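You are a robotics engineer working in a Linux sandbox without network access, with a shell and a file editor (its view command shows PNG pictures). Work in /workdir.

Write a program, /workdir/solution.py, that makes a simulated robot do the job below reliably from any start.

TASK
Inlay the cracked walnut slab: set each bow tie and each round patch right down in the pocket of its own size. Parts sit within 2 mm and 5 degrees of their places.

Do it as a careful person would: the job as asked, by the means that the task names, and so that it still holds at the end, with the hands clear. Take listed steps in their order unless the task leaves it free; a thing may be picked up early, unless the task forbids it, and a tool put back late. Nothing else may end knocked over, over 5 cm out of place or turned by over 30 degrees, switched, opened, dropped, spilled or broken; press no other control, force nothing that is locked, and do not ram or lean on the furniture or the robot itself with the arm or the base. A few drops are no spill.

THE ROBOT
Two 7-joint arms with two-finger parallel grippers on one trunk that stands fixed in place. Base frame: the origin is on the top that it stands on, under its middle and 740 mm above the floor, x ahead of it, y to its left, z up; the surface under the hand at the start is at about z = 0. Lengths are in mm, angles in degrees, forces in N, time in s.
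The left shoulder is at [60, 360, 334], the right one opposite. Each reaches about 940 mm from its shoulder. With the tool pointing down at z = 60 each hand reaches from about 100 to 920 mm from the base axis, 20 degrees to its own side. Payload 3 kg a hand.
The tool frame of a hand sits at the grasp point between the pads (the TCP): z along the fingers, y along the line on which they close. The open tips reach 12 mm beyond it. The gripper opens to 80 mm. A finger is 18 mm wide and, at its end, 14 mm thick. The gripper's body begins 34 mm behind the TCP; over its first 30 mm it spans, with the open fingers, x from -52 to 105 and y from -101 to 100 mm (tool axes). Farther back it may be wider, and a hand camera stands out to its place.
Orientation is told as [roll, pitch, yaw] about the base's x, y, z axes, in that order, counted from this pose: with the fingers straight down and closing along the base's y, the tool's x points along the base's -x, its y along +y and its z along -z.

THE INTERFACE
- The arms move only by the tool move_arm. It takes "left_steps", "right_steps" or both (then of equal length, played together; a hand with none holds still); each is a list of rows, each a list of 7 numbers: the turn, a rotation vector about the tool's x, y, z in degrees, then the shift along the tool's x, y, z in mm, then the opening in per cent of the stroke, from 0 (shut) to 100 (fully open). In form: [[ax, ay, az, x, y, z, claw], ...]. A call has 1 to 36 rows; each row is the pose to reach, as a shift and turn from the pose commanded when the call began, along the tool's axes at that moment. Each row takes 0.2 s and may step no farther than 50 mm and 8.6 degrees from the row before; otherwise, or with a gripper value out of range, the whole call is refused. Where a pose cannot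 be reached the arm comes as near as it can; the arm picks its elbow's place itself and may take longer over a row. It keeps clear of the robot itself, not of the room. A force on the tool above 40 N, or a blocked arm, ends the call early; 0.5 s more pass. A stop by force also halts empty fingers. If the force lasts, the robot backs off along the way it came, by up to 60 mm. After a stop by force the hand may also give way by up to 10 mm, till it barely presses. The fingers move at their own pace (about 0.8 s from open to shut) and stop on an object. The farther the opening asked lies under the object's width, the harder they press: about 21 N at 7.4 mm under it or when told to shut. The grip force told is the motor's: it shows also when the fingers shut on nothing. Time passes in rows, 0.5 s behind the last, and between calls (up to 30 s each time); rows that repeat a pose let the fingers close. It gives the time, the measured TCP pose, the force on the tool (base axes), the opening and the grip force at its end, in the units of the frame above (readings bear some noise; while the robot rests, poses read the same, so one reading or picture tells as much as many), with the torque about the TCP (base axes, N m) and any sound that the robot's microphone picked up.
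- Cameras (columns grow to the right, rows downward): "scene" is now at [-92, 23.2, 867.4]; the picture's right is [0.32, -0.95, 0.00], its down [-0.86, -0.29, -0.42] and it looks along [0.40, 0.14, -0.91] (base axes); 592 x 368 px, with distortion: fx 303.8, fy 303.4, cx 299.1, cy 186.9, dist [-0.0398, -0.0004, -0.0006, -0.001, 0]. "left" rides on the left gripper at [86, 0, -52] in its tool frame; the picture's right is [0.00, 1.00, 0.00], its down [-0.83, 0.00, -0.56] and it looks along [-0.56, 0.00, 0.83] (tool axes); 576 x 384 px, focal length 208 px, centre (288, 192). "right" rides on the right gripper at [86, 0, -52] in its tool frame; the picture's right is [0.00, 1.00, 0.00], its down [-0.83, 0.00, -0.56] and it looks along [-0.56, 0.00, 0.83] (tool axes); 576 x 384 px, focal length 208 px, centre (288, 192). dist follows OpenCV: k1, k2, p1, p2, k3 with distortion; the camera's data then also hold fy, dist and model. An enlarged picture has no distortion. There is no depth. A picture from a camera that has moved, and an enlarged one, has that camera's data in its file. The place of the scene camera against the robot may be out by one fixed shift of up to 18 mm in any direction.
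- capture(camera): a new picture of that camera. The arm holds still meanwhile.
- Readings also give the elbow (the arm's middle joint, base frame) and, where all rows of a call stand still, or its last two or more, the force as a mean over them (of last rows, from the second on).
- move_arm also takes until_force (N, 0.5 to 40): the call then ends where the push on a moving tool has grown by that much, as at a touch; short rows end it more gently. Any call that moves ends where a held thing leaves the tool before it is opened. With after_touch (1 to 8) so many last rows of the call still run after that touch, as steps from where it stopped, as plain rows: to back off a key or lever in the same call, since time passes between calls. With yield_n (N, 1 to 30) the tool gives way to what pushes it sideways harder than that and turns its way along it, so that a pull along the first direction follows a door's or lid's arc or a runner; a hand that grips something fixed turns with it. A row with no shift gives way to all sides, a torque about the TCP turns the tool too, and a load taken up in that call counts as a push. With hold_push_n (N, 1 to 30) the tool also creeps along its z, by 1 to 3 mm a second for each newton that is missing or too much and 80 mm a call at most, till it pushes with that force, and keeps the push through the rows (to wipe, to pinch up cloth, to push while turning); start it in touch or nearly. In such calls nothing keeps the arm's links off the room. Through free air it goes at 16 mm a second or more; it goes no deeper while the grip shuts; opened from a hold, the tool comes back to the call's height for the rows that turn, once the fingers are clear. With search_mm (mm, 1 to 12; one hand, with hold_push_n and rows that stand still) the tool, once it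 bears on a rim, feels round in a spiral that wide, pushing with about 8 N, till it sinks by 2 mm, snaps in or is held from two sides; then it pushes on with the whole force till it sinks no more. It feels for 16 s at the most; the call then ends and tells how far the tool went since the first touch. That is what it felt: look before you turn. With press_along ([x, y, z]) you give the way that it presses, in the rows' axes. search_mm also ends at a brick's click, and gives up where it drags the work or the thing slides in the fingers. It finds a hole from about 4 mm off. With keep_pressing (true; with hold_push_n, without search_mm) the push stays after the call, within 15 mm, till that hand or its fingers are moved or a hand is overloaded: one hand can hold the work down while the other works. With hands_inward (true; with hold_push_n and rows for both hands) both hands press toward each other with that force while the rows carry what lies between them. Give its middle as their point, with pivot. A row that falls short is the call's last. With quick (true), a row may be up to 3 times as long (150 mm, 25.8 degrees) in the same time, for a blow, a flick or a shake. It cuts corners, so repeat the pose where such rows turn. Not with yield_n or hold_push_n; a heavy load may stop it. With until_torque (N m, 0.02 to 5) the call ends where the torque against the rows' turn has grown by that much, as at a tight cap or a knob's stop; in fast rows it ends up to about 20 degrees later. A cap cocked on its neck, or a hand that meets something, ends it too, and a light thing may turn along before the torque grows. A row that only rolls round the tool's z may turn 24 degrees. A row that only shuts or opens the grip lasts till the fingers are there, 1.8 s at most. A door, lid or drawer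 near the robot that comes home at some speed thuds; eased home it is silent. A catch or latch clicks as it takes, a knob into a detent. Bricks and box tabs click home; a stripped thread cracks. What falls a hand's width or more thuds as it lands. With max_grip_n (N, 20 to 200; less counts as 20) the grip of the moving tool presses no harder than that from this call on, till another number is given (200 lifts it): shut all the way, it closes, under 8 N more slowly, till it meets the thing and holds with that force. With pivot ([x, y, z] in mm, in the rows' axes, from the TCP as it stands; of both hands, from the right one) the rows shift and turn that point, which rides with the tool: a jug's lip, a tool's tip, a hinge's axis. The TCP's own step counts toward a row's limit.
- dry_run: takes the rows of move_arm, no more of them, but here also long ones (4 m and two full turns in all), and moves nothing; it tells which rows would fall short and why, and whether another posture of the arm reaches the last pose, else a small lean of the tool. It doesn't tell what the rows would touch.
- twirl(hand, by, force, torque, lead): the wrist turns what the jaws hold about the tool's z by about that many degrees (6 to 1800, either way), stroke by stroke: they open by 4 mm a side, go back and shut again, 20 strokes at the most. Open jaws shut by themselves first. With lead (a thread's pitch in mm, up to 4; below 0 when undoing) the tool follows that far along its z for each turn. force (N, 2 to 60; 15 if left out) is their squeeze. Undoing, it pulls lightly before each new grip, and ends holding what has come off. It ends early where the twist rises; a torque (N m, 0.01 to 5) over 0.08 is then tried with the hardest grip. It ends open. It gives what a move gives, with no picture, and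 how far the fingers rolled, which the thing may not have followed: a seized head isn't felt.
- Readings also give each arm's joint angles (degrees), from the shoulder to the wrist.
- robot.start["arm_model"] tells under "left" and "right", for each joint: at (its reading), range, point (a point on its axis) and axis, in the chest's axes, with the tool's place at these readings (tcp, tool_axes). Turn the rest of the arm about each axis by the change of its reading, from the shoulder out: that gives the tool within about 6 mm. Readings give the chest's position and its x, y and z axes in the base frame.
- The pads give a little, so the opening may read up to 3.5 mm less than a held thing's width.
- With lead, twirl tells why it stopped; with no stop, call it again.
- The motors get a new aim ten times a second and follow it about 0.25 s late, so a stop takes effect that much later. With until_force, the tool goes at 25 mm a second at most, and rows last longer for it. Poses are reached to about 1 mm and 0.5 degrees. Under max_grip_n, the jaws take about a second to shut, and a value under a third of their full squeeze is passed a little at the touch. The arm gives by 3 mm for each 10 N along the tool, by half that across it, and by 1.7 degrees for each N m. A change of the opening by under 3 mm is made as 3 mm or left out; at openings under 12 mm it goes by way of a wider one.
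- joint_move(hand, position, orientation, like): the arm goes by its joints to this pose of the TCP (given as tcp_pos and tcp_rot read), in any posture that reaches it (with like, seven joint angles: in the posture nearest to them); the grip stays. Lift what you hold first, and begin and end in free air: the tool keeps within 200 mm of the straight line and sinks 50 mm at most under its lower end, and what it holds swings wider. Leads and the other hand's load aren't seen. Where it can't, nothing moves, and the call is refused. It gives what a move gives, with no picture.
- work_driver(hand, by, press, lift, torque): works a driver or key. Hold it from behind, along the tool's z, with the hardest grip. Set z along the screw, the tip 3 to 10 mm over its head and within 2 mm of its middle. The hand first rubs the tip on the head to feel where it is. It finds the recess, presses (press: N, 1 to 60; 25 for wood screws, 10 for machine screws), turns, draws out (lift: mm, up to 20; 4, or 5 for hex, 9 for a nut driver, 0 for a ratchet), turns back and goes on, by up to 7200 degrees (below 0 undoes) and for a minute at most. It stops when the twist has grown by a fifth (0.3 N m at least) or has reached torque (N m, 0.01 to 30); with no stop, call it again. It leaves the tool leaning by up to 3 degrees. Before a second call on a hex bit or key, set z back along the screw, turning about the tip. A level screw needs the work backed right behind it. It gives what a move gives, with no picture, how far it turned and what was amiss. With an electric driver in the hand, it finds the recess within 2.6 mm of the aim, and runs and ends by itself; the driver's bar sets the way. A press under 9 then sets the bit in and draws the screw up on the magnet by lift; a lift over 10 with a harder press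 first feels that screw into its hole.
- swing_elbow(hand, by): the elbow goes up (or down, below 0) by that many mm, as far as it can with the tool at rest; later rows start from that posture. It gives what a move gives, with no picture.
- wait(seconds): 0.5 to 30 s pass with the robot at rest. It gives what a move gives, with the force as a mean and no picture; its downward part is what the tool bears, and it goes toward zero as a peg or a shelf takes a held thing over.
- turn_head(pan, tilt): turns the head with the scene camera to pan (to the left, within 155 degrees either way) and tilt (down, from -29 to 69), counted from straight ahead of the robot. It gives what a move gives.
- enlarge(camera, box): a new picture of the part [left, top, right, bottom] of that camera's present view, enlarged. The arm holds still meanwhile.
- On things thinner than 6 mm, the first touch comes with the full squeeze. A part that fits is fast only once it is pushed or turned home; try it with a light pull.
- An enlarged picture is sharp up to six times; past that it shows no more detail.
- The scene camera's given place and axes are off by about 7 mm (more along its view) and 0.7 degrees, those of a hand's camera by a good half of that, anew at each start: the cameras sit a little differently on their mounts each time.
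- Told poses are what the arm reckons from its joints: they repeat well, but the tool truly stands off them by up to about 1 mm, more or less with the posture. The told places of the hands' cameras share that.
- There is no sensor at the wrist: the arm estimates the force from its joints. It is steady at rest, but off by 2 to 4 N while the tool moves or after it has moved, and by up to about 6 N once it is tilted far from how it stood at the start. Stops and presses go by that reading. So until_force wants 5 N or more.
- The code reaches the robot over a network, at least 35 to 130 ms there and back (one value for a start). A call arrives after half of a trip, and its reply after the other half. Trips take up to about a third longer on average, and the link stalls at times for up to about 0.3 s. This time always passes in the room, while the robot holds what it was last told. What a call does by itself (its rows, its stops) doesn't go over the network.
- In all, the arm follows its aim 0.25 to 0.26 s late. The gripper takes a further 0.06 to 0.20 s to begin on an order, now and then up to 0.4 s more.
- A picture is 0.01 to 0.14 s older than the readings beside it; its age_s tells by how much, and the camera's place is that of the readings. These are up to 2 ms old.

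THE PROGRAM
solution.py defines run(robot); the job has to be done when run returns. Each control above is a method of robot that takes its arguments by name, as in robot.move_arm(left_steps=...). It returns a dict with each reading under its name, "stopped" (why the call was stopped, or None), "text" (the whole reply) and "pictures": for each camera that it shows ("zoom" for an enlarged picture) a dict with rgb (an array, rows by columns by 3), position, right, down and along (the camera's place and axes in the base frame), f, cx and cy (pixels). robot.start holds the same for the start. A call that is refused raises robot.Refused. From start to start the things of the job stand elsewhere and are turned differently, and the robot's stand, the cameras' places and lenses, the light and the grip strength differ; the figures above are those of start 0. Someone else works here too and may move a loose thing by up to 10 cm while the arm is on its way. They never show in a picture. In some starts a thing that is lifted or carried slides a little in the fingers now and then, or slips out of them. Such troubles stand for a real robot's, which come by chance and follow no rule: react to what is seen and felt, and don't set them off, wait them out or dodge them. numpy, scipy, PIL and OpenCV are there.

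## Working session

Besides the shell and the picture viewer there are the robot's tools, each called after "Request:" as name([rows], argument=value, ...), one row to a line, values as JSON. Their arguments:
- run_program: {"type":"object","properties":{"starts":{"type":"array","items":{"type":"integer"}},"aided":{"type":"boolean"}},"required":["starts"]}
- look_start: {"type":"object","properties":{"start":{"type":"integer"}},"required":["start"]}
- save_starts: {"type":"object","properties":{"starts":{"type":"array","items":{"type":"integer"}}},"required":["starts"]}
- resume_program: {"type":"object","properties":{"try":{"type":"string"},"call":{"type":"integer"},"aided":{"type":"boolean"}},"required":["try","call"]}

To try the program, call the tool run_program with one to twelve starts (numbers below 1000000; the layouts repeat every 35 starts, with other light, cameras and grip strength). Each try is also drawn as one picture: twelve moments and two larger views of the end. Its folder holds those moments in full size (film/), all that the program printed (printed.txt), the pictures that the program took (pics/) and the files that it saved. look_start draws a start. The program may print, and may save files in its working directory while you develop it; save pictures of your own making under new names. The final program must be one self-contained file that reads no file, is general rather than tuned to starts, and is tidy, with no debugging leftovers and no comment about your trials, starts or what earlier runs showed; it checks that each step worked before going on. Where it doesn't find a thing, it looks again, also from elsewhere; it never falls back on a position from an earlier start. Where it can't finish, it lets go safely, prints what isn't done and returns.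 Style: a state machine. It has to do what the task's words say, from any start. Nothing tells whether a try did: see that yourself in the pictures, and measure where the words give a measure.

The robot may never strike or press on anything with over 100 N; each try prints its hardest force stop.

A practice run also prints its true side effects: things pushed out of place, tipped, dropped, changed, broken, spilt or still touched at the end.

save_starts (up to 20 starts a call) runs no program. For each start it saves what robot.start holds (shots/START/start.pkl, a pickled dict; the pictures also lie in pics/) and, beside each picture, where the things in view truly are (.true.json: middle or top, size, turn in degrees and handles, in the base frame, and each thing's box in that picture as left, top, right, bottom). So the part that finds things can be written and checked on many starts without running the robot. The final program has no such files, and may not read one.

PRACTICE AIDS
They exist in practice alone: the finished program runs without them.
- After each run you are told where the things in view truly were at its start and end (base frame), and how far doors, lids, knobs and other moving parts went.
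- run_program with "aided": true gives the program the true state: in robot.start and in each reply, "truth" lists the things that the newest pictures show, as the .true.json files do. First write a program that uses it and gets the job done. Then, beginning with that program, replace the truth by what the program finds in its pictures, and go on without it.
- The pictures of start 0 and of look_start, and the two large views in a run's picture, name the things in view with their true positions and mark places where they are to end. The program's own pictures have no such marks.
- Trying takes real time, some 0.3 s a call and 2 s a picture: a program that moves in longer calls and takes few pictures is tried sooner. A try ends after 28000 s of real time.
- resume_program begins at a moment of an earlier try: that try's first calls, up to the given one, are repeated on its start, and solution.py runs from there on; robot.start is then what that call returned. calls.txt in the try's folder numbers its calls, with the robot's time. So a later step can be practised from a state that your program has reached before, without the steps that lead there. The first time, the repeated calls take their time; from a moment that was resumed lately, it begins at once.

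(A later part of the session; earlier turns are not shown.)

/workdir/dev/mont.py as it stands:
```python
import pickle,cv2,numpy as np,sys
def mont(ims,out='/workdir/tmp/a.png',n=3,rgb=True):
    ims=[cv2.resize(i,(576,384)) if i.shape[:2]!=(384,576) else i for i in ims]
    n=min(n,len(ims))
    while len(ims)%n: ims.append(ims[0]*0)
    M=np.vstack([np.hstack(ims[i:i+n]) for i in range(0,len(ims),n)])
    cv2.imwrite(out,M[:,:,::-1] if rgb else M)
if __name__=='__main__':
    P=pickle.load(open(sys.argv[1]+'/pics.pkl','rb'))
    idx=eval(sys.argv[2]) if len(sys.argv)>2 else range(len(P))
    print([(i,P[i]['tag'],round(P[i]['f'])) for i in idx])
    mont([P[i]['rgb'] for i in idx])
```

```bash
cd /workdir; cut -c1-230 runs/030_start49/log.txt | tail -22; python3 dev/mont.py runs/030_start49 "[2,3,5,6]"
```

```text
#1 capture left pic0
#2 capture right pic1
== RECOVER ('tie', 84)
#3 t177.7 joint l  [439.8, 252.1, 280.9] [0.3, 29.8, -45.1] F [1.3, -0.5, 1.3] w 0.0 q [16, -6, 5, 132, -11, 82, -20] 
#4 t179.5 move_ l  [439.6, 252.5, 280.6] [0.0, 30.0, -45.1] F [0.6, -0.2, 1.3] w 79.6 q [16, -6, 5, 131, -11, 82, -20] 
#5 enlarge left pic2
  strays [('tie', [466.0, 213.0, 50.0], 62)] leaflet [667.9, 49.4, 26.5, 89.0]
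  parts 12 [(84, [550.2, 167.3, 10.5, -87.8]), (72, [562.4, -228.0, 10.6, 57.1]), (72, [453.9, 372.1, 10.4, -61.4]), (60, [500.7, 382.8, 10.4, -66.9]), (60, [194.0, -270.1, 10.5, 61.3]), (48, [400.1, -254.3, 10.3, -68.7]), (48, [2
plan (None, None)
-15 0 [10.0630984] [-11.7334416] None
-15 180 [10.0630984] [-15.26422582] None
-12 0 [13.35808153] [-11.7334416] None
-12 180 [13.35808153] [-13.07574638] None
-35 0 [14.48378651] [-27.48538216] None
-35 180 [14.48378651] [-9.7334416] NoneTraceback (most recent call last):
  File "/workdir/dev/mont.py", line 9, in <module>
    P=pickle.load(open(sys.argv[1]+'/pics.pkl','rb'))
                  ~~~~^^^^^^^^^^^^^^^^^^^^^^^^^^^^^^
FileNotFoundError: [Errno 2] No such file or directory: 'runs/030_start49/pics.pkl'
```

View /workdir/tmp/a.png

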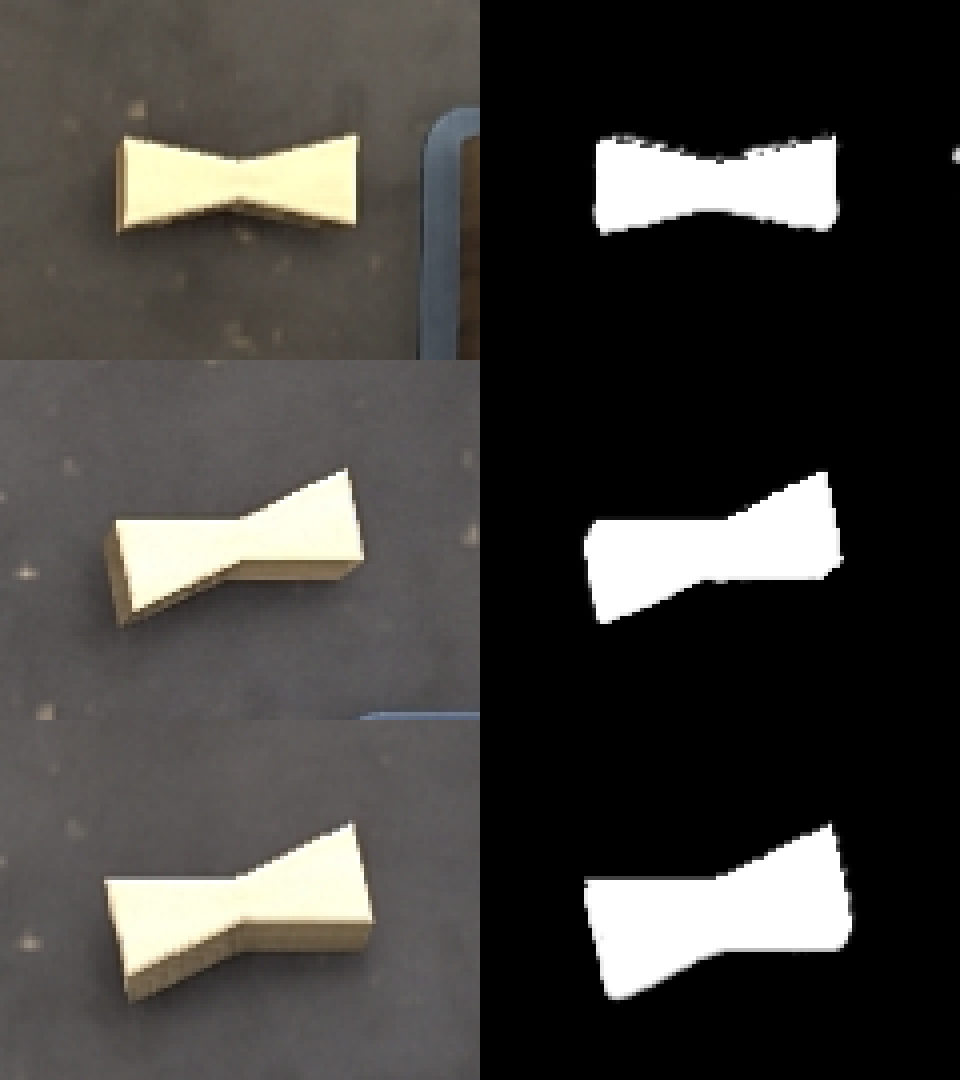

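```bash
cd /workdir; ls; ls src dev; wc -l src/*; cat dev/build.sh; cat dev/x3.py; cat dev/x2.py
```

```text
__pycache__
dev
pics
runs
shots
solution.py
src
start0
tmp
dev:
a1.py
a2.py
a3.py
base.py
build.sh
c1.py
e1.py
e2.py
e3.py
e4.py
e5.py
e6.py
e7.py
e8.py
e9.py
ed.py
embed.py
evalset.py
geo1.py
geo2.py
ins.py
k1.py
k2.py
k3.py
k4.py
k5.py
log.py
mc.py
mkaim.py
mkset.py
mont.py
p1.py
p2.py
p3.py
p4.py
p5.py
p6.py
p7.py
p8.py
q1.py
q2.py
q3.py
q4.py
q5.py
r1.py
r2.py
r3.py
r4.py
r5.py
s1.py
s2.py
show.sh
sum.sh
v0.py
v1.py
v2.py
v3.py
w0.py
w1.py
w2.py
w3.py
x1.py
x2.py
x3.py

src:
a_head.py
b_vision.py
c_kin.py
d_arm.py
e_find.py
f_room.py
g_job.py
  121 src/a_head.py
  317 src/b_vision.py
  126 src/c_kin.py
  116 src/d_arm.py
  297 src/e_find.py
  446 src/f_room.py
  619 src/g_job.py
 2042 total
#!/bin/bash
# dev/build.sh [dev] : concatenate src/ into solution.py; with "dev" the logging wrapper is appended
cd /workdir; cat src/[a-g]_*.py > solution.py
[ "$1" = dev ] && cat dev/log.py $2 >> solution.py
python3 -m py_compile solution.py && wc -l solution.py

def run(robot):
    robot=_Rob(robot); j=restore(robot); R=j.room; arm=j.arms[0]
    j.recover(); part=next(p for p in R.parts if p.kind==('tie',84)); print('plan',j.plan([part]))
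    top=part.pose[:3,3]+THICK/2*UP
    for pitch in (-15,-12,-35):
        for yaw,s in ((0,1),(180,-1)):
            tool=hand_pose([0,0,0],yaw,s*pitch); tips=apply(tool,hand_balls(0)[:,:3]); low=tips[tips[:,2]<tips[:,2].min()+2].mean(0)
            pose=moved(tool,top-low); w=R.reach(arm,pose,back(pose,42),0)
            print(pitch,yaw,R.hand_gap(arm,pose,hand_balls(0),but=part),R.hand_gap(arm,pose,GRIPPER,but=part),w and w.cost)
            if w: break
        if w: break
    j.travel(arm,w.posture); arm.jaws(0); arm.go(moved(pose,10*UP),until_force=10); arm.go(moved(pose,-5*UP),3,until_force=6)
    for k in range(3):
        arm.push(6,arm.rows_to(moved(arm.pose,[0,55,0]),6)); arm.look()
    arm.go(back(arm.pose,42)); j.part=part; part.pose=moved(part.pose,[0,165,0]); j.recover()
    _pk.dump(_PICS,open('pics.pkl','wb'))

def restore(robot):
    t=robot.start['time_s']
    st=min(_SAVED,key=lambda s:abs(s[0]-t))[1]
    robot.start['pictures']={h:robot.capture(camera=h)['pictures'][h] for h in SIDE}
    j=Job(robot); R=j.room
    for a in j.arms: a.mount,a.cast=st['mount'][a.name],st['cast'][a.name]
    R.slab=Box(st['slab'],np.array([235,133,19.5])); R.leaflet=leaflet_boxes(moved(st['leaflet'],[0,0,-26.5]))
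    R.pockets=[Pocket(*p) for p in st['pockets']]; R.parts=[Part(*p) for p in st['parts']]
    j.arm=min(j.arms,key=lambda a:a.pose[2,3]); j.arm.opening=0; j.surveys=1
    j.pocket=[p for p in R.pockets if not p.filled][0]; j.part=Part(j.pocket.kind,j.arm.pose)
    return j
def run(robot):
    robot=_Rob(robot); j=restore(robot); state=State.RECOVER
    try:
        while state is not State.FINISH: state=getattr(j,state.name.lower())()
        j.finish()
    finally: _pk.dump(_PICS,open('pics.pkl','wb')); _pk.dump(_STATE,open('state.pkl','wb'))
```

```bash
cd /workdir; cat src/a_head.py src/d_arm.py
```

```text
"""Inlay the cracked walnut slab: seat every bow tie and round patch in its pocket.

The hand cameras find the slab, its pockets, the leaflet and the loose parts.  Each part is
then gripped, measured between the fingers, lined up with its pocket, lowered by touch and
pressed home.  A part that has been moved or has slipped is looked for and fetched again.
The state machine is the class Job at the end; all before it is what its states call on.

Lengths are in mm, angles in degrees, forces in N.  Poses are 4 x 4 matrices in
the base frame; a part's own frame sits at its middle, with x along a bow tie.
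"""
from dataclasses import dataclass
from enum import Enum, auto
from functools import lru_cache
from itertools import compress, islice, product

import cv2
import numpy as np
from scipy.ndimage import gaussian_filter1d
from scipy.optimize import least_squares, minimize
from scipy.sparse.csgraph import dijkstra
from scipy.spatial.transform import Rotation

# The kit, in the order of the leaflet: (form, length or diameter).
KIT = [("tie", 96), ("tie", 84), ("tie", 72), ("tie", 72), ("tie", 60), ("tie", 60),
       ("tie", 48), ("tie", 48), ("round", 35), ("round", 30), ("round", 25),
       ("round", 20), ("round", 20)]
KINDS = list(dict.fromkeys(KIT))
FORMS = ("tie", "round")
THICK = 21.0                     # of every part
CHAMFER = 1.0
TIE_END, TIE_WAIST = 0.38, 0.16  # widths as shares of the length
TIE_SLOPE = TIE_END - TIE_WAIST
POCKET_PLAY = 0.15               # on each side
POCKET_DEPTH = 10.0
SLAB_TOP = 39.0
SLAB_SIZE = (470.0, 266.0)
LEAFLET_SIZE = (420.0, 193.0, 265.0)
WORK_AREA = (390.0, 630.0)       # free of furniture, beyond and to each side of the slab's middle
BENCH_SIDE = 590.0               # past this, the pale wood of the next bench may begin
SIDE = {"left": 1, "right": -1}


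# ------------------------------------------------------------------ poses

def frame(position=(0, 0, 0), axes=None):
    pose = np.eye(4)
    pose[:3, 3] = position
    if axes is not None:
        pose[:3, :3] = axes
    return pose


def turn(vector):
    """The rotation matrix of a rotation vector."""
    return Rotation.from_rotvec(np.array(vector, float), degrees=True).as_matrix()


def turn_of(axes):
    """The rotation vector of a rotation matrix."""
    return Rotation.from_matrix(axes).as_rotvec(degrees=True)


def upright(position, yaw=0.0):
    return frame(position, turn([0, 0, yaw]))


def step(six):
    """The pose change of a shift and a rotation vector."""
    return frame(six[:3], turn(six[3:]))


def moved(pose, shift):
    return frame(pose[:3, 3] + shift, pose[:3, :3])


def turned(pose, centre, angle):
    """A pose turned about the vertical through a point."""
    return upright(centre, angle) @ moved(pose, -centre)


def between(a, b, share):
    spin = turn(share * turn_of(a[:3, :3].T @ b[:3, :3]))
    return frame(a[:3, 3] + share * (b[:3, 3] - a[:3, 3]), a[:3, :3] @ spin)


def apply(pose, points):
    return np.asarray(points, float) @ pose[:3, :3].T + pose[:3, 3]


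def yaw_of(pose):
    return np.degrees(np.arctan2(pose[1, 0], pose[0, 0]))


def tilt_of(pose):
    """How far the pose's z stands off the vertical, either way up."""
    return np.degrees(np.arccos(min(1.0, abs(pose[2, 2]))))


def apart(a, b):
    """The level distance between two poses."""
    return np.linalg.norm(a[:2, 3] - b[:2, 3])


def wrap(angle, period=360.0):
    return (angle + period / 2) % period - period / 2


def unit(v):
    return v / np.maximum(np.linalg.norm(v, axis=-1, keepdims=True), 1e-12)


inv = np.linalg.inv
UP = np.array([0.0, 0.0, 1.0])
FINGERS_DOWN = np.diag([-1.0, 1.0, -1.0])


def hand_pose(position, yaw=0.0, pitch=0.0, roll=0.0):
    axes = Rotation.from_euler("xyz", [roll, pitch, yaw], degrees=True).as_matrix()
    return frame(position, axes @ FINGERS_DOWN)


# ------------------------------------------------------------------ one arm and its camera

CAMERA = frame([86, 0, -52], np.array([[0, 1, 0], [-0.829, 0, -0.559], [-0.559, 0, 0.829]]).T)
STROKE = 80.0
TWIST = 7.0  # each way, to work a round patch into its pocket


class Arm:
    """Moves one hand, keeps its readings, and takes pictures with its camera."""

    def __init__(self, robot, name):
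        self.robot, self.name, self.side = robot, name, SIDE[name]
        self.read(robot.start)
        chest = np.array(robot.start["chest position"])
        self.chain = Chain(robot.start["arm_model"][name], chest, self.side)
        aside = self.chain.postures(hand_pose([490, self.side * 620, 430], self.side * 30))
        self.parked = aside[self.chain.effort(aside).argmin()]
        self.opening = self.width
        self.mount = np.eye(4)  # the camera's true place against its told one
        self.cast = np.zeros(2)  # the camera's colour cast
        self.lens = robot.start["pictures"][name]

    def read(self, reply):
        def own(key):
            return np.array(reply[f"{self.name}_{key}"], float)
        self.pose = hand_pose(own("tcp_pos"), *own("tcp_rot")[::-1])
        self.joints, self.width = own("joint angles"), float(own("width"))
        self.stopped = reply.get("stopped")

    def play(self, rows, **options):
        claw = float(np.clip(100 * self.opening / STROKE, 0, 100))
        steps = [[*map(float, row), claw] for row in rows]
        self.read(self.robot.move_arm(**{f"{self.name}_steps": steps}, **options))

    def row_to(self, goal):
        change = inv(self.pose) @ goal
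        return np.r_[turn_of(change[:3, :3]), change[:3, 3]]

    def rows_to(self, goal, pace):
        row = self.row_to(goal)
        count = int(max(np.linalg.norm(row[:3]) / 6, np.linalg.norm(row[3:]) / pace)) + 1
        return [row * (k + 1) / count for k in range(count)]

    def go(self, goal, pace=25.0, **options):
        """Move the tool straight to a pose, by pace mm a row.  True if nothing stopped it."""
        while True:
            rows = self.rows_to(goal, pace)
            self.play(rows[:36], **options)
            if self.stopped or len(rows) <= 36:
                return not self.stopped

    def miss(self, goal):
        """How far the tool is off a pose, as the shift of a point 40 mm from the TCP."""
        return np.linalg.norm(self.row_to(goal) * [0.7, 0.7, 0.7, 1, 1, 1])

    def push(self, force, rows=np.zeros((3, 6)), **options):
        """Press straight down with a force."""
        self.play(rows, hold_push_n=force, press_along=(-self.pose[2, :3]).tolist(), **options)

    def twist(self, force, centre):
        """Press straight down while turning to and fro about the vertical through a point."""
        angles = TWIST * np.array([0.5, 1, 0.5, 0, -0.5, -1, -0.5, 0, 0.5, 1, 0.5, 0])
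        self.push(force, [self.row_to(turned(self.pose, centre, angle)) for angle in angles])

    def rest(self):
        self.read(self.robot.wait(seconds=0.6))

    def jaws(self, opening):
        self.opening = opening
        self.play([np.zeros(6)] * 2)

    def swing(self, posture):
        """Go to a posture by the joints.  True if it got there."""
        pose = self.chain.place(posture)[1][0]
        angles = Rotation.from_matrix(pose[:3, :3] @ FINGERS_DOWN).as_euler("xyz", degrees=True)
        try:
            self.read(self.robot.joint_move(hand=self.name, position=pose[:3, 3].tolist(),
                                            orientation=angles.tolist(), like=posture.tolist()))
        except self.robot.Refused:
            self.stopped = None
            return False
        return not self.stopped

    def follow(self, route, stride):
        """Go through postures in hops of at most stride mm.  Gives the hop that failed, if any."""
        for goal in route:
            path = self.chain.place(np.linspace(self.joints, goal, 9))[1][:, :3, 3]
            length = np.linalg.norm(np.diff(path, axis=0), axis=1).sum()
            hops = int(max(length / stride, np.abs(goal - self.joints).max() / 60)) + 1
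            for posture in np.linspace(self.joints, goal, hops + 1)[1:]:
                if not self.swing(posture) or not self.stands_in(posture):
                    return posture
        return None

    def stands_in(self, posture):
        """Whether the links from the elbow on are where a posture has them."""
        here, there = self.chain.place([self.joints, posture])[0][:, self.chain.link >= 3]
        return np.linalg.norm(here - there, axis=1).max() < 45

    def look(self, points=None, blockers=()):
        """A view from the hand's camera, enlarged to the given points if there are any."""
        if points is None:
            picture = self.robot.capture(camera=self.name)["pictures"][self.name]
        else:
            local = apply(inv(self.pose @ CAMERA @ self.mount), points)
            uv = (local[:, :2] / np.maximum(local[:, 2:], 10) * self.lens["f"]
                  + [self.lens["cx"], self.lens["cy"]])
            size = np.array(self.lens["rgb"].shape[1::-1])
            low, high = uv.min(0).clip(0, size), uv.max(0).clip(0, size)
            span = size * np.clip(((high - low) / size).max(), 1 / 6, 1)
            low = ((low + high - span) / 2).clip(0, size - span)
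            box = [int(round(v)) for v in (*low, *(low + span))]
            picture = self.robot.enlarge(camera=self.name, box=box)["pictures"]["zoom"]
        return View(picture, self.mount, self.cast, [*hand_boxes(self.pose, self.width), *blockers])
```

```bash
cd /workdir; cat src/g_job.py
```

```text
# ------------------------------------------------------------------ the job

class State(Enum):
    # Once, in this order:
    RISE = auto()
    FIND_SLAB = auto()
    MAP_POCKETS = auto()
    CALIBRATE = auto()
    SURVEY = auto()
    # For each part, in this order:
    CHOOSE = auto()
    APPROACH = auto()
    PICK = auto()
    CARRY = auto()
    AIM = auto()
    INSERT = auto()
    PRESS = auto()
    # When a step hasn't worked; these lead back to CHOOSE:
    SET_DOWN = auto()
    RECOVER = auto()
    EXAMINE = auto()
    CHECK_SLAB = auto()
    # At the end:
    INSPECT = auto()
    FINISH = auto()


MOST_FAILURES = 8  # for one pocket in one round
MOST_SURVEYS = 4   # for one missing part
MOST_ROUNDS = 3    # over all the pockets
MOST_STATES = 700


def area(low, high, z):
    return [[x, y, z] for x in (low[0], high[0]) for y in (low[1], high[1])]


def name_of(kind):
    return f"{kind[1]} mm " + ("bow tie" if kind[0] == "tie" else "round patch")


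class Job:
    """The state machine.  Each state's method does its step and names the next state."""

    def __init__(self, robot):
        self.arms = [Arm(robot, name) for name in SIDE]
        self.room = Room(self.arms)
        self.arm = self.arms[0]  # the one at work
        self.pocket = None       # the one being filled
        self.part = None         # the one meant for it
        self.way = None          # the Reach to that part
        self.taker = None        # the arm and holds for seating it, if it needs a new grip first
        self.in_hand = None      # the held part's pose in the tool's frame
        self.entry = None        # the Reach to the pocket
        self.goal = None         # the tool's pose with the held part seated
        self.dismissed = []      # strays that were examined in vain
        self.slab_in_doubt = False
        self.surveys = 0
        self.rounds = 0

    def run(self):
        state = State.RISE
        try:
            for _ in range(MOST_STATES):
                if state is State.FINISH:
                    break
                state = getattr(self, state.name.lower())()
        except Exception as error:
            print(f"Stopped in {state.name}: {error!r}")
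        self.finish()

    def setback(self, why, state):
        """Count a failure against the pocket in hand and go on to a state that mends it."""
        print(f"{name_of(self.pocket.kind)}: {why}")
        self.pocket.failures += 1
        return state

    # -------------------------------------------------------------- getting about

    def holding(self):
        return self.in_hand is not None and self.arm.width > min(self.way.hold.width - 6, 12)

    def travel(self, arm, posture):
        """Take an arm to a posture, with the other one parked.  True if it got there."""
        other = self.room.other(arm)
        if posture is not arm.parked and np.abs(other.joints - other.parked).max() > 15:
            self.travel(other, other.parked)
        loaded = arm is self.arm and self.in_hand is not None
        load = Box(self.in_hand, half_size(self.part.kind)) if loaded else None
        for attempt in range(4):
            route = self.room.route(arm, posture, hand_balls(arm.width, load),
                                    LOW + 5 if loaded else np.inf)
            if route is None:
                if attempt or arm.pose[2, 3] > 110:
                    return False
                arm.go(moved(arm.pose, 40 * UP), until_force=15)
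                continue
            failed = arm.follow(route, 90 if loaded else 260)
            if failed is None:
                return True
            bumped = arm.stopped
            arm.rest()
            if loaded and not self.holding():
                return False
            self.room.barred.append((arm, failed))
            if bumped:
                arm.go(moved(arm.pose, 25 * UP), until_force=15)
        return False

    def let_go(self):
        """Lower the held part straight down until it bears, and leave it there."""
        arm, self.in_hand = self.arm, None
        arm.go(moved(arm.pose, (TIP - arm.pose[2, 3]) * UP), 5, until_force=6)
        arm.jaws(min(arm.width + 14, STROKE))
        arm.go(back(arm.pose, STAND_OFF), until_force=15)

    # -------------------------------------------------------------- looking

    def hidden_by(self):
        """What may stand between a camera and a loose part."""
        seated = [Box(p.pose, half_size(p.kind) + 2) for p in self.room.seated()]
        return seated + (self.room.leaflet or [])

    def view_from(self, arm, pose, points=None):
        """A view with the empty hand at a pose, or None if it can't go there."""
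        posture = self.room.posture(arm, [pose])[0]
        if posture is None or not self.travel(arm, posture):
            return None
        if arm.opening < STROKE:
            arm.jaws(STROKE)
        return arm.look(points, self.hidden_by())

    def overview(self, arm, shift=(0, 0, 0), enlarged=True):
        """A view of the whole slab from above."""
        slab = self.room.slab
        pose = hand_pose(slab.pose[:3, 3] * [1, 1, 0] + [40, 0, 335] + shift, 0, 22)
        outline = apply(slab.pose, corners(slab.half * [1.04, 0.9, 1])[1::2])
        return self.view_from(arm, pose, outline if enlarged else None)

    def views_of(self, place, distance, half, count):
        """So many views of a square round a place: one from above, then from all sides."""
        lookouts, views = self.room.lookouts(place, distance), []

        def rank(way):
            along = (way.pose @ CAMERA)[:3, 2]
            new = min((np.linalg.norm(along - v.pose[:3, 2]) for v in views), default=-along[2])
            return way.cost + 30 * (way.arm is not self.arm) - 500 * new
        while lookouts and len(views) < count:
            way = min(lookouts, key=rank)
            lookouts.remove(way)
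            view = self.view_from(way.arm, way.pose, area(place - half, place + half, place[2]))
            if view:
                views.append(view)
                self.arm = way.arm
        return views

    def note_parts(self, view, low, high):
        """Bring the lists of loose parts and of strays up to date within an area."""
        room = self.room
        found = find_parts(view, low, high, room.slab)

        def stays(part):
            place = part.pose[:3, 3]
            inside = ((place[:2] > np.add(low, 55)) & (place[:2] < np.subtract(high, 55))).all()
            shown = inside and view.sees(apply(part.pose, corners(part.box.half))).all()
            there = part.examined and view.sample(view.stuff(part.kind[0]), place[None, None]) > 0.5
            return (there or not shown) and all(apart(part.pose, new.pose) > 15 for new in found)
        room.parts = [p for p in room.parts if stays(p)] + found
        strays = [s for s in room.strays if all(p.box.distance(s.place) > 8 for p in found)]
        strays += find_strays(view, low, high, room.slab, room.seated() + room.parts)
        least = 60 if self.surveys < 3 else 0  # faint ones are mostly the slab's own pale grain
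        room.strays = []
        for stray in sorted((s for s in strays if s.size > least), key=lambda s: -s.size):
            noted = [s.place for s in self.dismissed + room.strays if s.form == stray.form]
            if all(np.linalg.norm((stray.place - place)[:2]) > 30 for place in noted):
                room.strays.append(stray)

    def doubt(self, part):
        """Count a loose part as a stray, since it can't be what it was taken for."""
        self.room.parts.remove(part)
        self.room.strays.insert(0, Stray(part.kind[0], part.pose[:3, 3]))

    def missing(self, form):
        """The kinds of a form of which a part is neither seated nor known to lie anywhere."""
        known = [p.kind for p in self.room.seated() + self.room.parts]
        return [k for k in KINDS if k[0] == form and known.count(k) < KIT.count(k)]

    # -------------------------------------------------------------- learning the scene

    def rise(self):
        """Lift both hands over all that may stand on the benches, and park them."""
        for arm in self.arms:
            arm.go(moved(arm.pose, max(TALL + 70 - arm.pose[2, 3], 0) * UP), 45)
        for arm in self.arms:
            self.travel(arm, arm.parked)
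        return State.FIND_SLAB

    def find_slab(self):
        """Look down with both hands, from other places if the slab doesn't show."""
        for x, y, pitch in ((380, 200, 25), (430, 100, 30), (370, 280, 10)):
            views = []
            for arm in self.arms:
                view = self.view_from(arm, hand_pose([x, arm.side * y, TALL + 50], 0, pitch))
                if view:
                    arm.cast = arm.cast + view.balance()
                    views.append(view)
            self.room.slab = find_slab(views)
            if self.room.slab:
                return State.MAP_POCKETS
        print("The slab is not in sight.")
        return State.FINISH

    def map_pockets(self):
        """Find the size and place of each pocket."""
        room = self.room
        for shift, arm in product(((0, 0, 0), (30, 50, 0), (-20, -50, 0)), self.arms[::-1]):
            view = self.overview(arm, shift)
            found = find_pockets(view, room.slab) if view else []
            if len(found) > len(room.pockets):
                room.pockets = sorted(found, key=lambda p: KINDS.index(p.kind))
            if len(room.pockets) == len(KIT):
                break
        if len(room.pockets) < 4:
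            print("The pockets are not in sight.")
            return State.FINISH
        return State.CALIBRATE

    def calibrate(self):
        """Find how each camera sits on its hand, from the pockets seen from several sides."""
        slab, pockets = self.room.slab, self.room.pockets
        x, y = slab.pose[:2, 3]
        stations = ((-80, 0, 30), (0, -65, 22), (0, 0, 5), (0, 65, 22), (80, 0, 30))
        for arm in self.arms[::-1]:
            views = [self.overview(arm)]
            middle = np.array([x - 20, np.clip(arm.side * 10, y - 110, y + 110), SLAB_TOP])
            for distance in (250, 330):
                for aside, yaw, pitch in stations:
                    target = middle + [0, aside, 0]
                    shown = area(target - [80, 130, 0], target + [120, 130, 0], SLAB_TOP)
                    views.append(self.view_from(arm, facing(target, distance, yaw, pitch), shown))
                views = list(filter(None, views))
                for _ in range(2):
                    sightings = [find_pockets(view, slab) for view in views]
                    arm.mount, places, misfit = calibrate(views, sightings, pockets)
                    for view in views:
                        view.pose = view.told @ arm.mount
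                    for pocket, place in zip(pockets, places):
                        pocket.pose = frame(place, pocket.pose[:3, :3])
                if misfit < 0.4 and sum(len(s) > 2 for s in sightings) >= 5:
                    break
            else:
                print(f"The {arm.name} camera's views don't agree.")
                return State.FINISH
            self.room.slab = find_slab(views[:1]) or slab
        return State.SURVEY

    def survey(self):
        """Look over the whole bench, each time from other places."""
        room = self.room
        x, y = room.slab.pose[:2, 3]
        ahead, aside = ((0, 0), (40, 90), (-10, -90), (80, 30))[self.surveys % 4]
        self.surveys += 1
        middle = self.arms[int(y > 0)]
        strips = [(middle, y - 250, y + 250), (self.arms[0], y + 130, y + WORK_AREA[1]),
                  (self.arms[1], y - WORK_AREA[1], y - 130)]
        for arm, y0, y1 in sorted(strips, key=lambda strip: strip[0] is not middle):
            for hand_x, pitch, x0, x1 in ((x + 100, 12, 260, x + 330), (350, 30, -20, 380)):
                pose = hand_pose([hand_x + ahead, (y0 + y1) / 2 + aside, TALL + 40], 0, pitch)
                view = self.view_from(arm, pose, area((x0, y0), (x1, y1), 0))
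                if view and not room.leaflet:
                    leaflet = find_leaflet(arm.look(), room.slab)
                    room.leaflet = None if leaflet is None else leaflet_boxes(leaflet)
                    view.blockers += room.leaflet or []
                if view:
                    self.note_parts(view, (x0, y0), (x1, y1))
                    self.arm = arm
        if not room.leaflet and self.surveys < MOST_SURVEYS:
            return State.SURVEY
        return State.CHOOSE

    def examine(self):
        """Find out from several sides what a stray is and how it lies."""
        room = self.room
        views = self.views_of(room.strays[0].place, 240, 80, 4)
        stray, known = room.strays.pop(0), room.seated() + room.parts
        kinds = self.missing(stray.form)
        part = len(views) > 1 and find_any_pose(views, kinds, stray.place, room.slab, known)
        if not part:
            self.dismissed.append(stray)
            return State.CHOOSE
        for pocket in room.pockets:
            home = apart(pocket.pose, part.pose) < 4 and tilt_of(part.pose) < 15
            if home and pocket.kind == part.kind and pocket.presses < 2:
                for way, _ in room.seatings(pocket, part):
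                    if self.travel(way.arm, way.posture) and way.arm.go(moved(way.pose, 30 * UP)):
                        self.arm, self.pocket, self.part = way.arm, pocket, part
                        return State.PRESS
        room.parts.append(part)
        return State.CHOOSE

    def check_slab(self):
        """Find the slab and its pockets anew, and see whether anything lies on it."""
        room, self.slab_in_doubt = self.room, False
        view = self.overview(self.arm, enlarged=False)
        slab = view and find_slab([view])
        if slab and apart(slab.pose, room.slab.pose) > 6:
            spin = wrap(yaw_of(slab.pose) - yaw_of(room.slab.pose), 180)
            slab.pose = upright(slab.pose[:3, 3], yaw_of(room.slab.pose) + spin)
            for pocket in room.pockets:
                pocket.pose = slab.pose @ inv(room.slab.pose) @ pocket.pose
            room.slab = slab
        view = self.overview(self.arm)
        if view:
            for seen, pocket in product(find_pockets(view, room.slab), room.pockets):
                if seen.kind == pocket.kind and apart(seen.pose, pocket.pose) < 22:
                    pocket.pose = seen.pose
            outline = apply(room.slab.pose, corners(room.slab.half))[:, :2]
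            self.note_parts(view, outline.min(0), outline.max(0))
        return State.CHOOSE

    # -------------------------------------------------------------- fetching a part

    def choose(self):
        """Take the next empty pocket, and decide which arm fetches which part for it."""
        room = self.room
        if self.slab_in_doubt:
            return State.CHECK_SLAB
        seated = [part.kind for part in room.seated()]
        for part in [p for p in room.parts if seated.count(p.kind) == KIT.count(p.kind)]:
            self.doubt(part)
        room.strays = [stray for stray in room.strays if self.missing(stray.form)]
        if room.strays:
            return State.EXAMINE
        empty = [p for p in room.pockets if not p.filled and p.failures < MOST_FAILURES]
        if not empty:
            return State.INSPECT
        self.pocket = empty[0]
        parts = [p for p in room.parts if p.kind == self.pocket.kind]
        if not parts and self.surveys < MOST_SURVEYS:
            return State.SURVEY
        self.way, self.taker = self.plan(parts)
        if not self.way:
            self.pocket.failures, self.surveys = MOST_FAILURES, 1
            return self.setback("out of reach" if parts else "not found", State.CHOOSE)
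        self.arm, self.part = self.way.arm, self.way.part
        return State.APPROACH

    def plan(self, parts):
        """The best way to grip one of some parts, and the taker if that grip can't seat it."""
        room = self.room
        on_slab = [p for p in parts if room.on_slab(p.pose[:3, 3])]
        for group in (on_slab, [p for p in parts if p not in on_slab]):
            best, takers = None, {}
            for part in group:
                for insertion, holds in room.seatings(self.pocket, part):
                    takers.setdefault(part, (insertion.arm, holds))
                    later = insertion.cost + 15 * (insertion.arm is not self.arm)
                    if not is_tipped(part) and (not best or best.cost > later + holds[0].cost):
                        best = cheapest([best, room.grasp(insertion.arm, part, holds, later)])
            if best:
                return best, None
            for holds_of in (all_holds, pinching_holds):
                best = cheapest(room.grasp(arm, part, holds) for part in takers
                                for arm, holds in product(self.arms, [holds_of(part)]))
                if best:
                    return best, takers[best.part]
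        return None, None

    def approach(self):
        """Hover over the part and make sure that it still lies there."""
        arm, way, part = self.arm, self.way, self.part
        if not self.travel(arm, way.posture):
            self.room.failed.append(way)
            return self.setback("no way to it", State.CHOOSE)
        arm.jaws(way.opening)
        view = arm.look(apply(part.pose, corners(part.box.half + 12)), self.hidden_by())
        fit = fit_part(view, part, reach=6)
        if fit.seen < 0.2:
            return State.PICK
        if fit.agree < (0.3 if part.examined else 0.5):
            self.room.failed.append(way)
            return self.setback("no longer where it was", State.RECOVER)
        before, part.pose = part.pose, fit.pose
        if apart(before, part.pose) > 4:
            return self.setback("has shifted", State.CHOOSE)
        way.pose, way.start = (part.pose @ inv(before) @ pose for pose in (way.pose, way.start))
        return State.PICK

    def pick(self):
        """Grip the part, lift it, and see that it came along."""
        arm, way, part = self.arm, self.way, self.part
        if arm.go(between(way.start, way.pose, 0.4), until_force=10):
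            arm.go(way.pose, until_force=10)
        if arm.miss(way.pose) > 3:
            arm.go(way.start)
            self.room.failed += [way, way]
            return self.setback("the fingers don't get round it", State.CHOOSE)
        arm.jaws(0)
        if not min(way.hold.width - 5, 15) < arm.width < way.hold.width + 5:
            arm.jaws(way.opening)
            arm.go(way.start)
            self.room.failed.append(way)
            return self.setback("no grip on it", State.RECOVER)
        self.in_hand = squared(inv(arm.pose) @ part.pose, part.kind)
        self.room.parts.remove(part)
        arm.go(way.start, 15)
        seen = self.holding() and self.measure_in_hand()
        if not self.holding():
            return self.slipped()
        return State.CARRY if seen and not self.taker else State.SET_DOWN

    def slipped(self):
        self.part.pose, self.in_hand = self.arm.pose @ self.in_hand, None
        return self.setback("slipped out of the fingers", State.RECOVER)

    def measure_in_hand(self):
        """See how the part sits between the fingers.  True if it was seen well."""
        arm, kind = self.arm, self.part.kind
        view = arm.look(apply(arm.pose @ self.in_hand, corners(half_size(kind) + 9)))
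        mask = view.stuff(kind[0])
        slack = [3, 2, 3, 3, 6, 3 if kind[0] == "tie" else 0]
        best, least = None, 0.5  # glare on its top may hide half of its outline
        for lean, reach in ((0, 4), (0, 9), (-15, 6), (15, 6)):
            guess = arm.pose @ step([0, 0, 0, 0, lean, 0]) @ self.in_hand
            fit = fit_shape(view, mask, part_shape(kind), guess, slack, reach)
            if fit.seen > 0.25 and fit.agree > least:
                best, least = fit, fit.agree + 0.15
            if least > 1:
                break
        if best:
            self.in_hand = inv(arm.pose) @ best.pose
        return bool(best)

    def set_down(self):
        """Put the held part on a free spot of the bench, to be gripped anew."""
        room, arm, part, grip = self.room, self.arm, self.part, self.way.hold
        part.pose = arm.pose @ self.in_hand
        wanted = self.taker or (arm, seating_holds(part.kind))
        for taker in (wanted, (arm, fetching_holds(part.kind))):
            ways = room.resting_places(arm, part, self.in_hand, grip, *taker)
            if ways:
                break
        for way in ways[:6] + [self.way]:  # failing all else, back to where it came from
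            if self.travel(arm, way.posture):
                break
            if not self.holding():
                return self.slipped()
        else:
            self.let_go()
            return self.setback("no better place to put it down", State.RECOVER)
        rest = way.pose @ self.in_hand
        seen = self.measure_in_hand()
        down = rest @ inv(self.in_hand)
        if self.holding() and arm.go(moved(down, 7 * UP), until_force=10):
            arm.go(moved(down, -9 * UP), 3, until_force=6)
        arm.rest()
        if not self.holding():
            return self.slipped()
        self.in_hand = None
        arm.jaws(min(grip.width + 16, STROKE))
        arm.go(back(arm.pose, 20))
        arm.go(way.start)
        if (seen or self.taker) and way is not self.way:
            room.parts.append(lying(part.kind, rest))
        else:
            room.strays.append(Stray(part.kind[0], rest[:3, 3]))
        self.pocket.failures += 1
        return State.CHOOSE

    def recover(self):
        """The part isn't where it should be: look round the place where it last was."""
        room, part = self.room, self.part
        place = part.pose[:3, 3] * [1, 1, 0]
        place[2] = THICK / 2 + SLAB_TOP * room.on_slab(place)
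        self.dismissed = []
        view = next(iter(self.views_of(place, 320, 180, 1)), None)
        mistaken = part in room.parts
        if mistaken:
            room.parts.remove(part)
        if view:
            self.note_parts(view, place[:2] - 180, place[:2] + 180)
        for twin in [p for p in room.parts if mistaken and apart(p.pose, part.pose) < 5]:
            self.doubt(twin)
        return State.CHOOSE

    # -------------------------------------------------------------- seating it

    def carry(self):
        """Take the held part to just over its pocket."""
        self.entry = self.room.insertion(self.arm, self.pocket, self.part, self.in_hand,
                                         self.way.hold.width)
        if self.entry is None:
            return self.setback("this grip doesn't reach the pocket", State.SET_DOWN)
        if self.travel(self.arm, self.entry.posture):
            return State.AIM
        return self.try_again("no way to the pocket")

    def try_again(self, why):
        """Come at the pocket another way; every third time, with a new grip."""
        if not self.holding():
            return self.slipped()
        self.room.failed.append(self.entry)
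        return self.setback(why, State.SET_DOWN if self.pocket.failures % 3 == 2 else State.CARRY)

    def aim(self):
        """See the held part and its pocket from the same place."""
        arm, pocket, kind = self.arm, self.pocket, self.pocket.kind
        seen = self.measure_in_hand()
        if not seen:
            arm.rest()
        if not self.holding():
            return self.slipped()
        tips = apply(inv(self.in_hand), hand_balls(arm.width)[:, :3])[:, 2].min() + THICK / 2
        if not seen or tips < 6:
            return self.setback("sits badly in the fingers", State.SET_DOWN)
        held = arm.pose @ self.in_hand
        view = arm.look(apply(pocket.pose, corners(half_size(kind) * [1, 1, 0] + [9, 9, 0])),
                        [Box(held, half_size(kind) + 1), *self.hidden_by()])
        fit = fit_pocket(view, kind, pocket.pose)
        if fit.seen < 0.25 or fit.agree < 0.64:
            self.slab_in_doubt = True
            self.room.failed.append(self.entry)
            return self.setback("its pocket is not in sight", State.SET_DOWN)
        pocket.pose = upright([*fit.pose[:2, 3], SLAB_TOP], yaw_of(fit.pose))
        spin = yaw_of(held) - yaw_of(pocket.pose)
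        if kind[0] == "tie":
            spin -= wrap(spin, 180)
        self.goal = pocket.seat @ upright([0, 0, 0], spin) @ inv(self.in_hand)
        return State.INSERT

    def insert(self):
        """Lower the part until it touches, and work it in if it bears on the pocket's rim.

        A round patch is twisted rather than slid about, which would tip it between the pads.
        """
        arm, goal, form = self.arm, self.goal, self.part.kind[0]
        along_sight = unit(goal[:3, 0] * [1, 1, 0])  # where the camera's measure is least sure

        def over_goal(height):
            return (self.holding() and apart(arm.pose, goal) < 4
                    and arm.pose[2, 3] - goal[2, 3] < height)

        def on_rim():
            return over_goal(15) and not over_goal(5)
        arm.go(moved(goal, 30 * UP))
        for aside, search in ((0, 1.5), (-1.1, 2.5), (1.1, 3.5)):
            aim = moved(goal, aside * along_sight)
            if self.holding() and arm.go(moved(aim, 17 * UP), 7, until_force=12):
                arm.go(moved(aim, -3 * UP), 4, until_force=7)
            if on_rim() and form == "round":
                arm.twist(8, self.pocket.pose[:3, 3])
            elif on_rim():
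                arm.push(11, search_mm=search)
            if not on_rim():
                break
        arm.rest()
        if over_goal(5.5):
            self.part.pose, self.in_hand, self.pocket.presses = self.pocket.seat, None, 0
            arm.jaws(arm.width + 10)
            arm.go(moved(arm.pose, 26 * UP), 13)
            return State.PRESS
        if self.holding():
            arm.go(moved(arm.pose, 30 * UP), 10)
        return self.try_again("didn't go in")

    def press(self):
        """Press the part home with the shut fingertips, and feel how high it stands."""
        room, arm, pocket = self.room, self.arm, self.pocket
        pocket.presses += 1
        arm.jaws(0)
        tips = apply(frame(axes=arm.pose[:3, :3]), hand_balls(0)[:, :3])
        lowest = tips[tips[:, 2] < tips[:, 2].min() + 2].mean(0)
        touch = frame(pocket.seat[:3, 3] + THICK / 2 * UP - lowest, arm.pose[:3, :3])
        arm.go(moved(touch, -8 * UP), 2, until_force=8)
        felt = bool(arm.stopped)
        proud, before = arm.pose[2, 3] - touch[2, 3], np.inf
        while felt and 0.7 < proud < before - 0.5:
            arm.push(13)
            proud, before = min(proud, arm.pose[2, 3] - touch[2, 3]), proud
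        arm.go(moved(arm.pose, 32 * UP))
        if not felt or abs(proud) > 1.8:
            return self.setback(f"stands {proud:.1f} mm off its seat", State.RECOVER)
        pocket.filled, self.surveys, room.failed, room.barred = True, 1, [], []
        return State.CHOOSE

    # -------------------------------------------------------------- the end

    def inspect(self):
        """Look over the slab, and go round again if a pocket is still empty."""
        room = self.room
        self.rounds += 1
        view = self.overview(self.arm, enlarged=False)
        for pocket in room.pockets if view else []:
            top = [[[x * pocket.kind[1], 0, THICK / 2] for x in (-0.3, -0.2, 0.2, 0.3)]]
            if view.sample(view.stuff(pocket.kind[0]), apply(pocket.seat, top)).mean() < 0.4:
                pocket.filled = False
        if all(p.filled for p in room.pockets) or self.rounds == MOST_ROUNDS:
            return State.FINISH
        for pocket in room.pockets:
            pocket.failures = pocket.presses = 0
        self.dismissed, self.surveys, room.failed, room.barred = [], self.rounds, [], []
        room.parts = [part for part in room.parts if not part.examined]
        return State.SURVEY

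    def finish(self):
        """Let go of anything still held, clear the hands away, and say what isn't done."""
        if self.in_hand is not None:
            self.let_go()
        for arm in self.arms:
            if arm.pose[2, 3] < TALL:
                self.travel(arm, arm.parked)
        left = list(KIT)
        for part in self.room.seated():
            left.remove(part.kind)
        print("Not seated: " + ", ".join(map(name_of, left)) if left else "All parts are seated.")


def run(robot):
    Job(robot).run()
```

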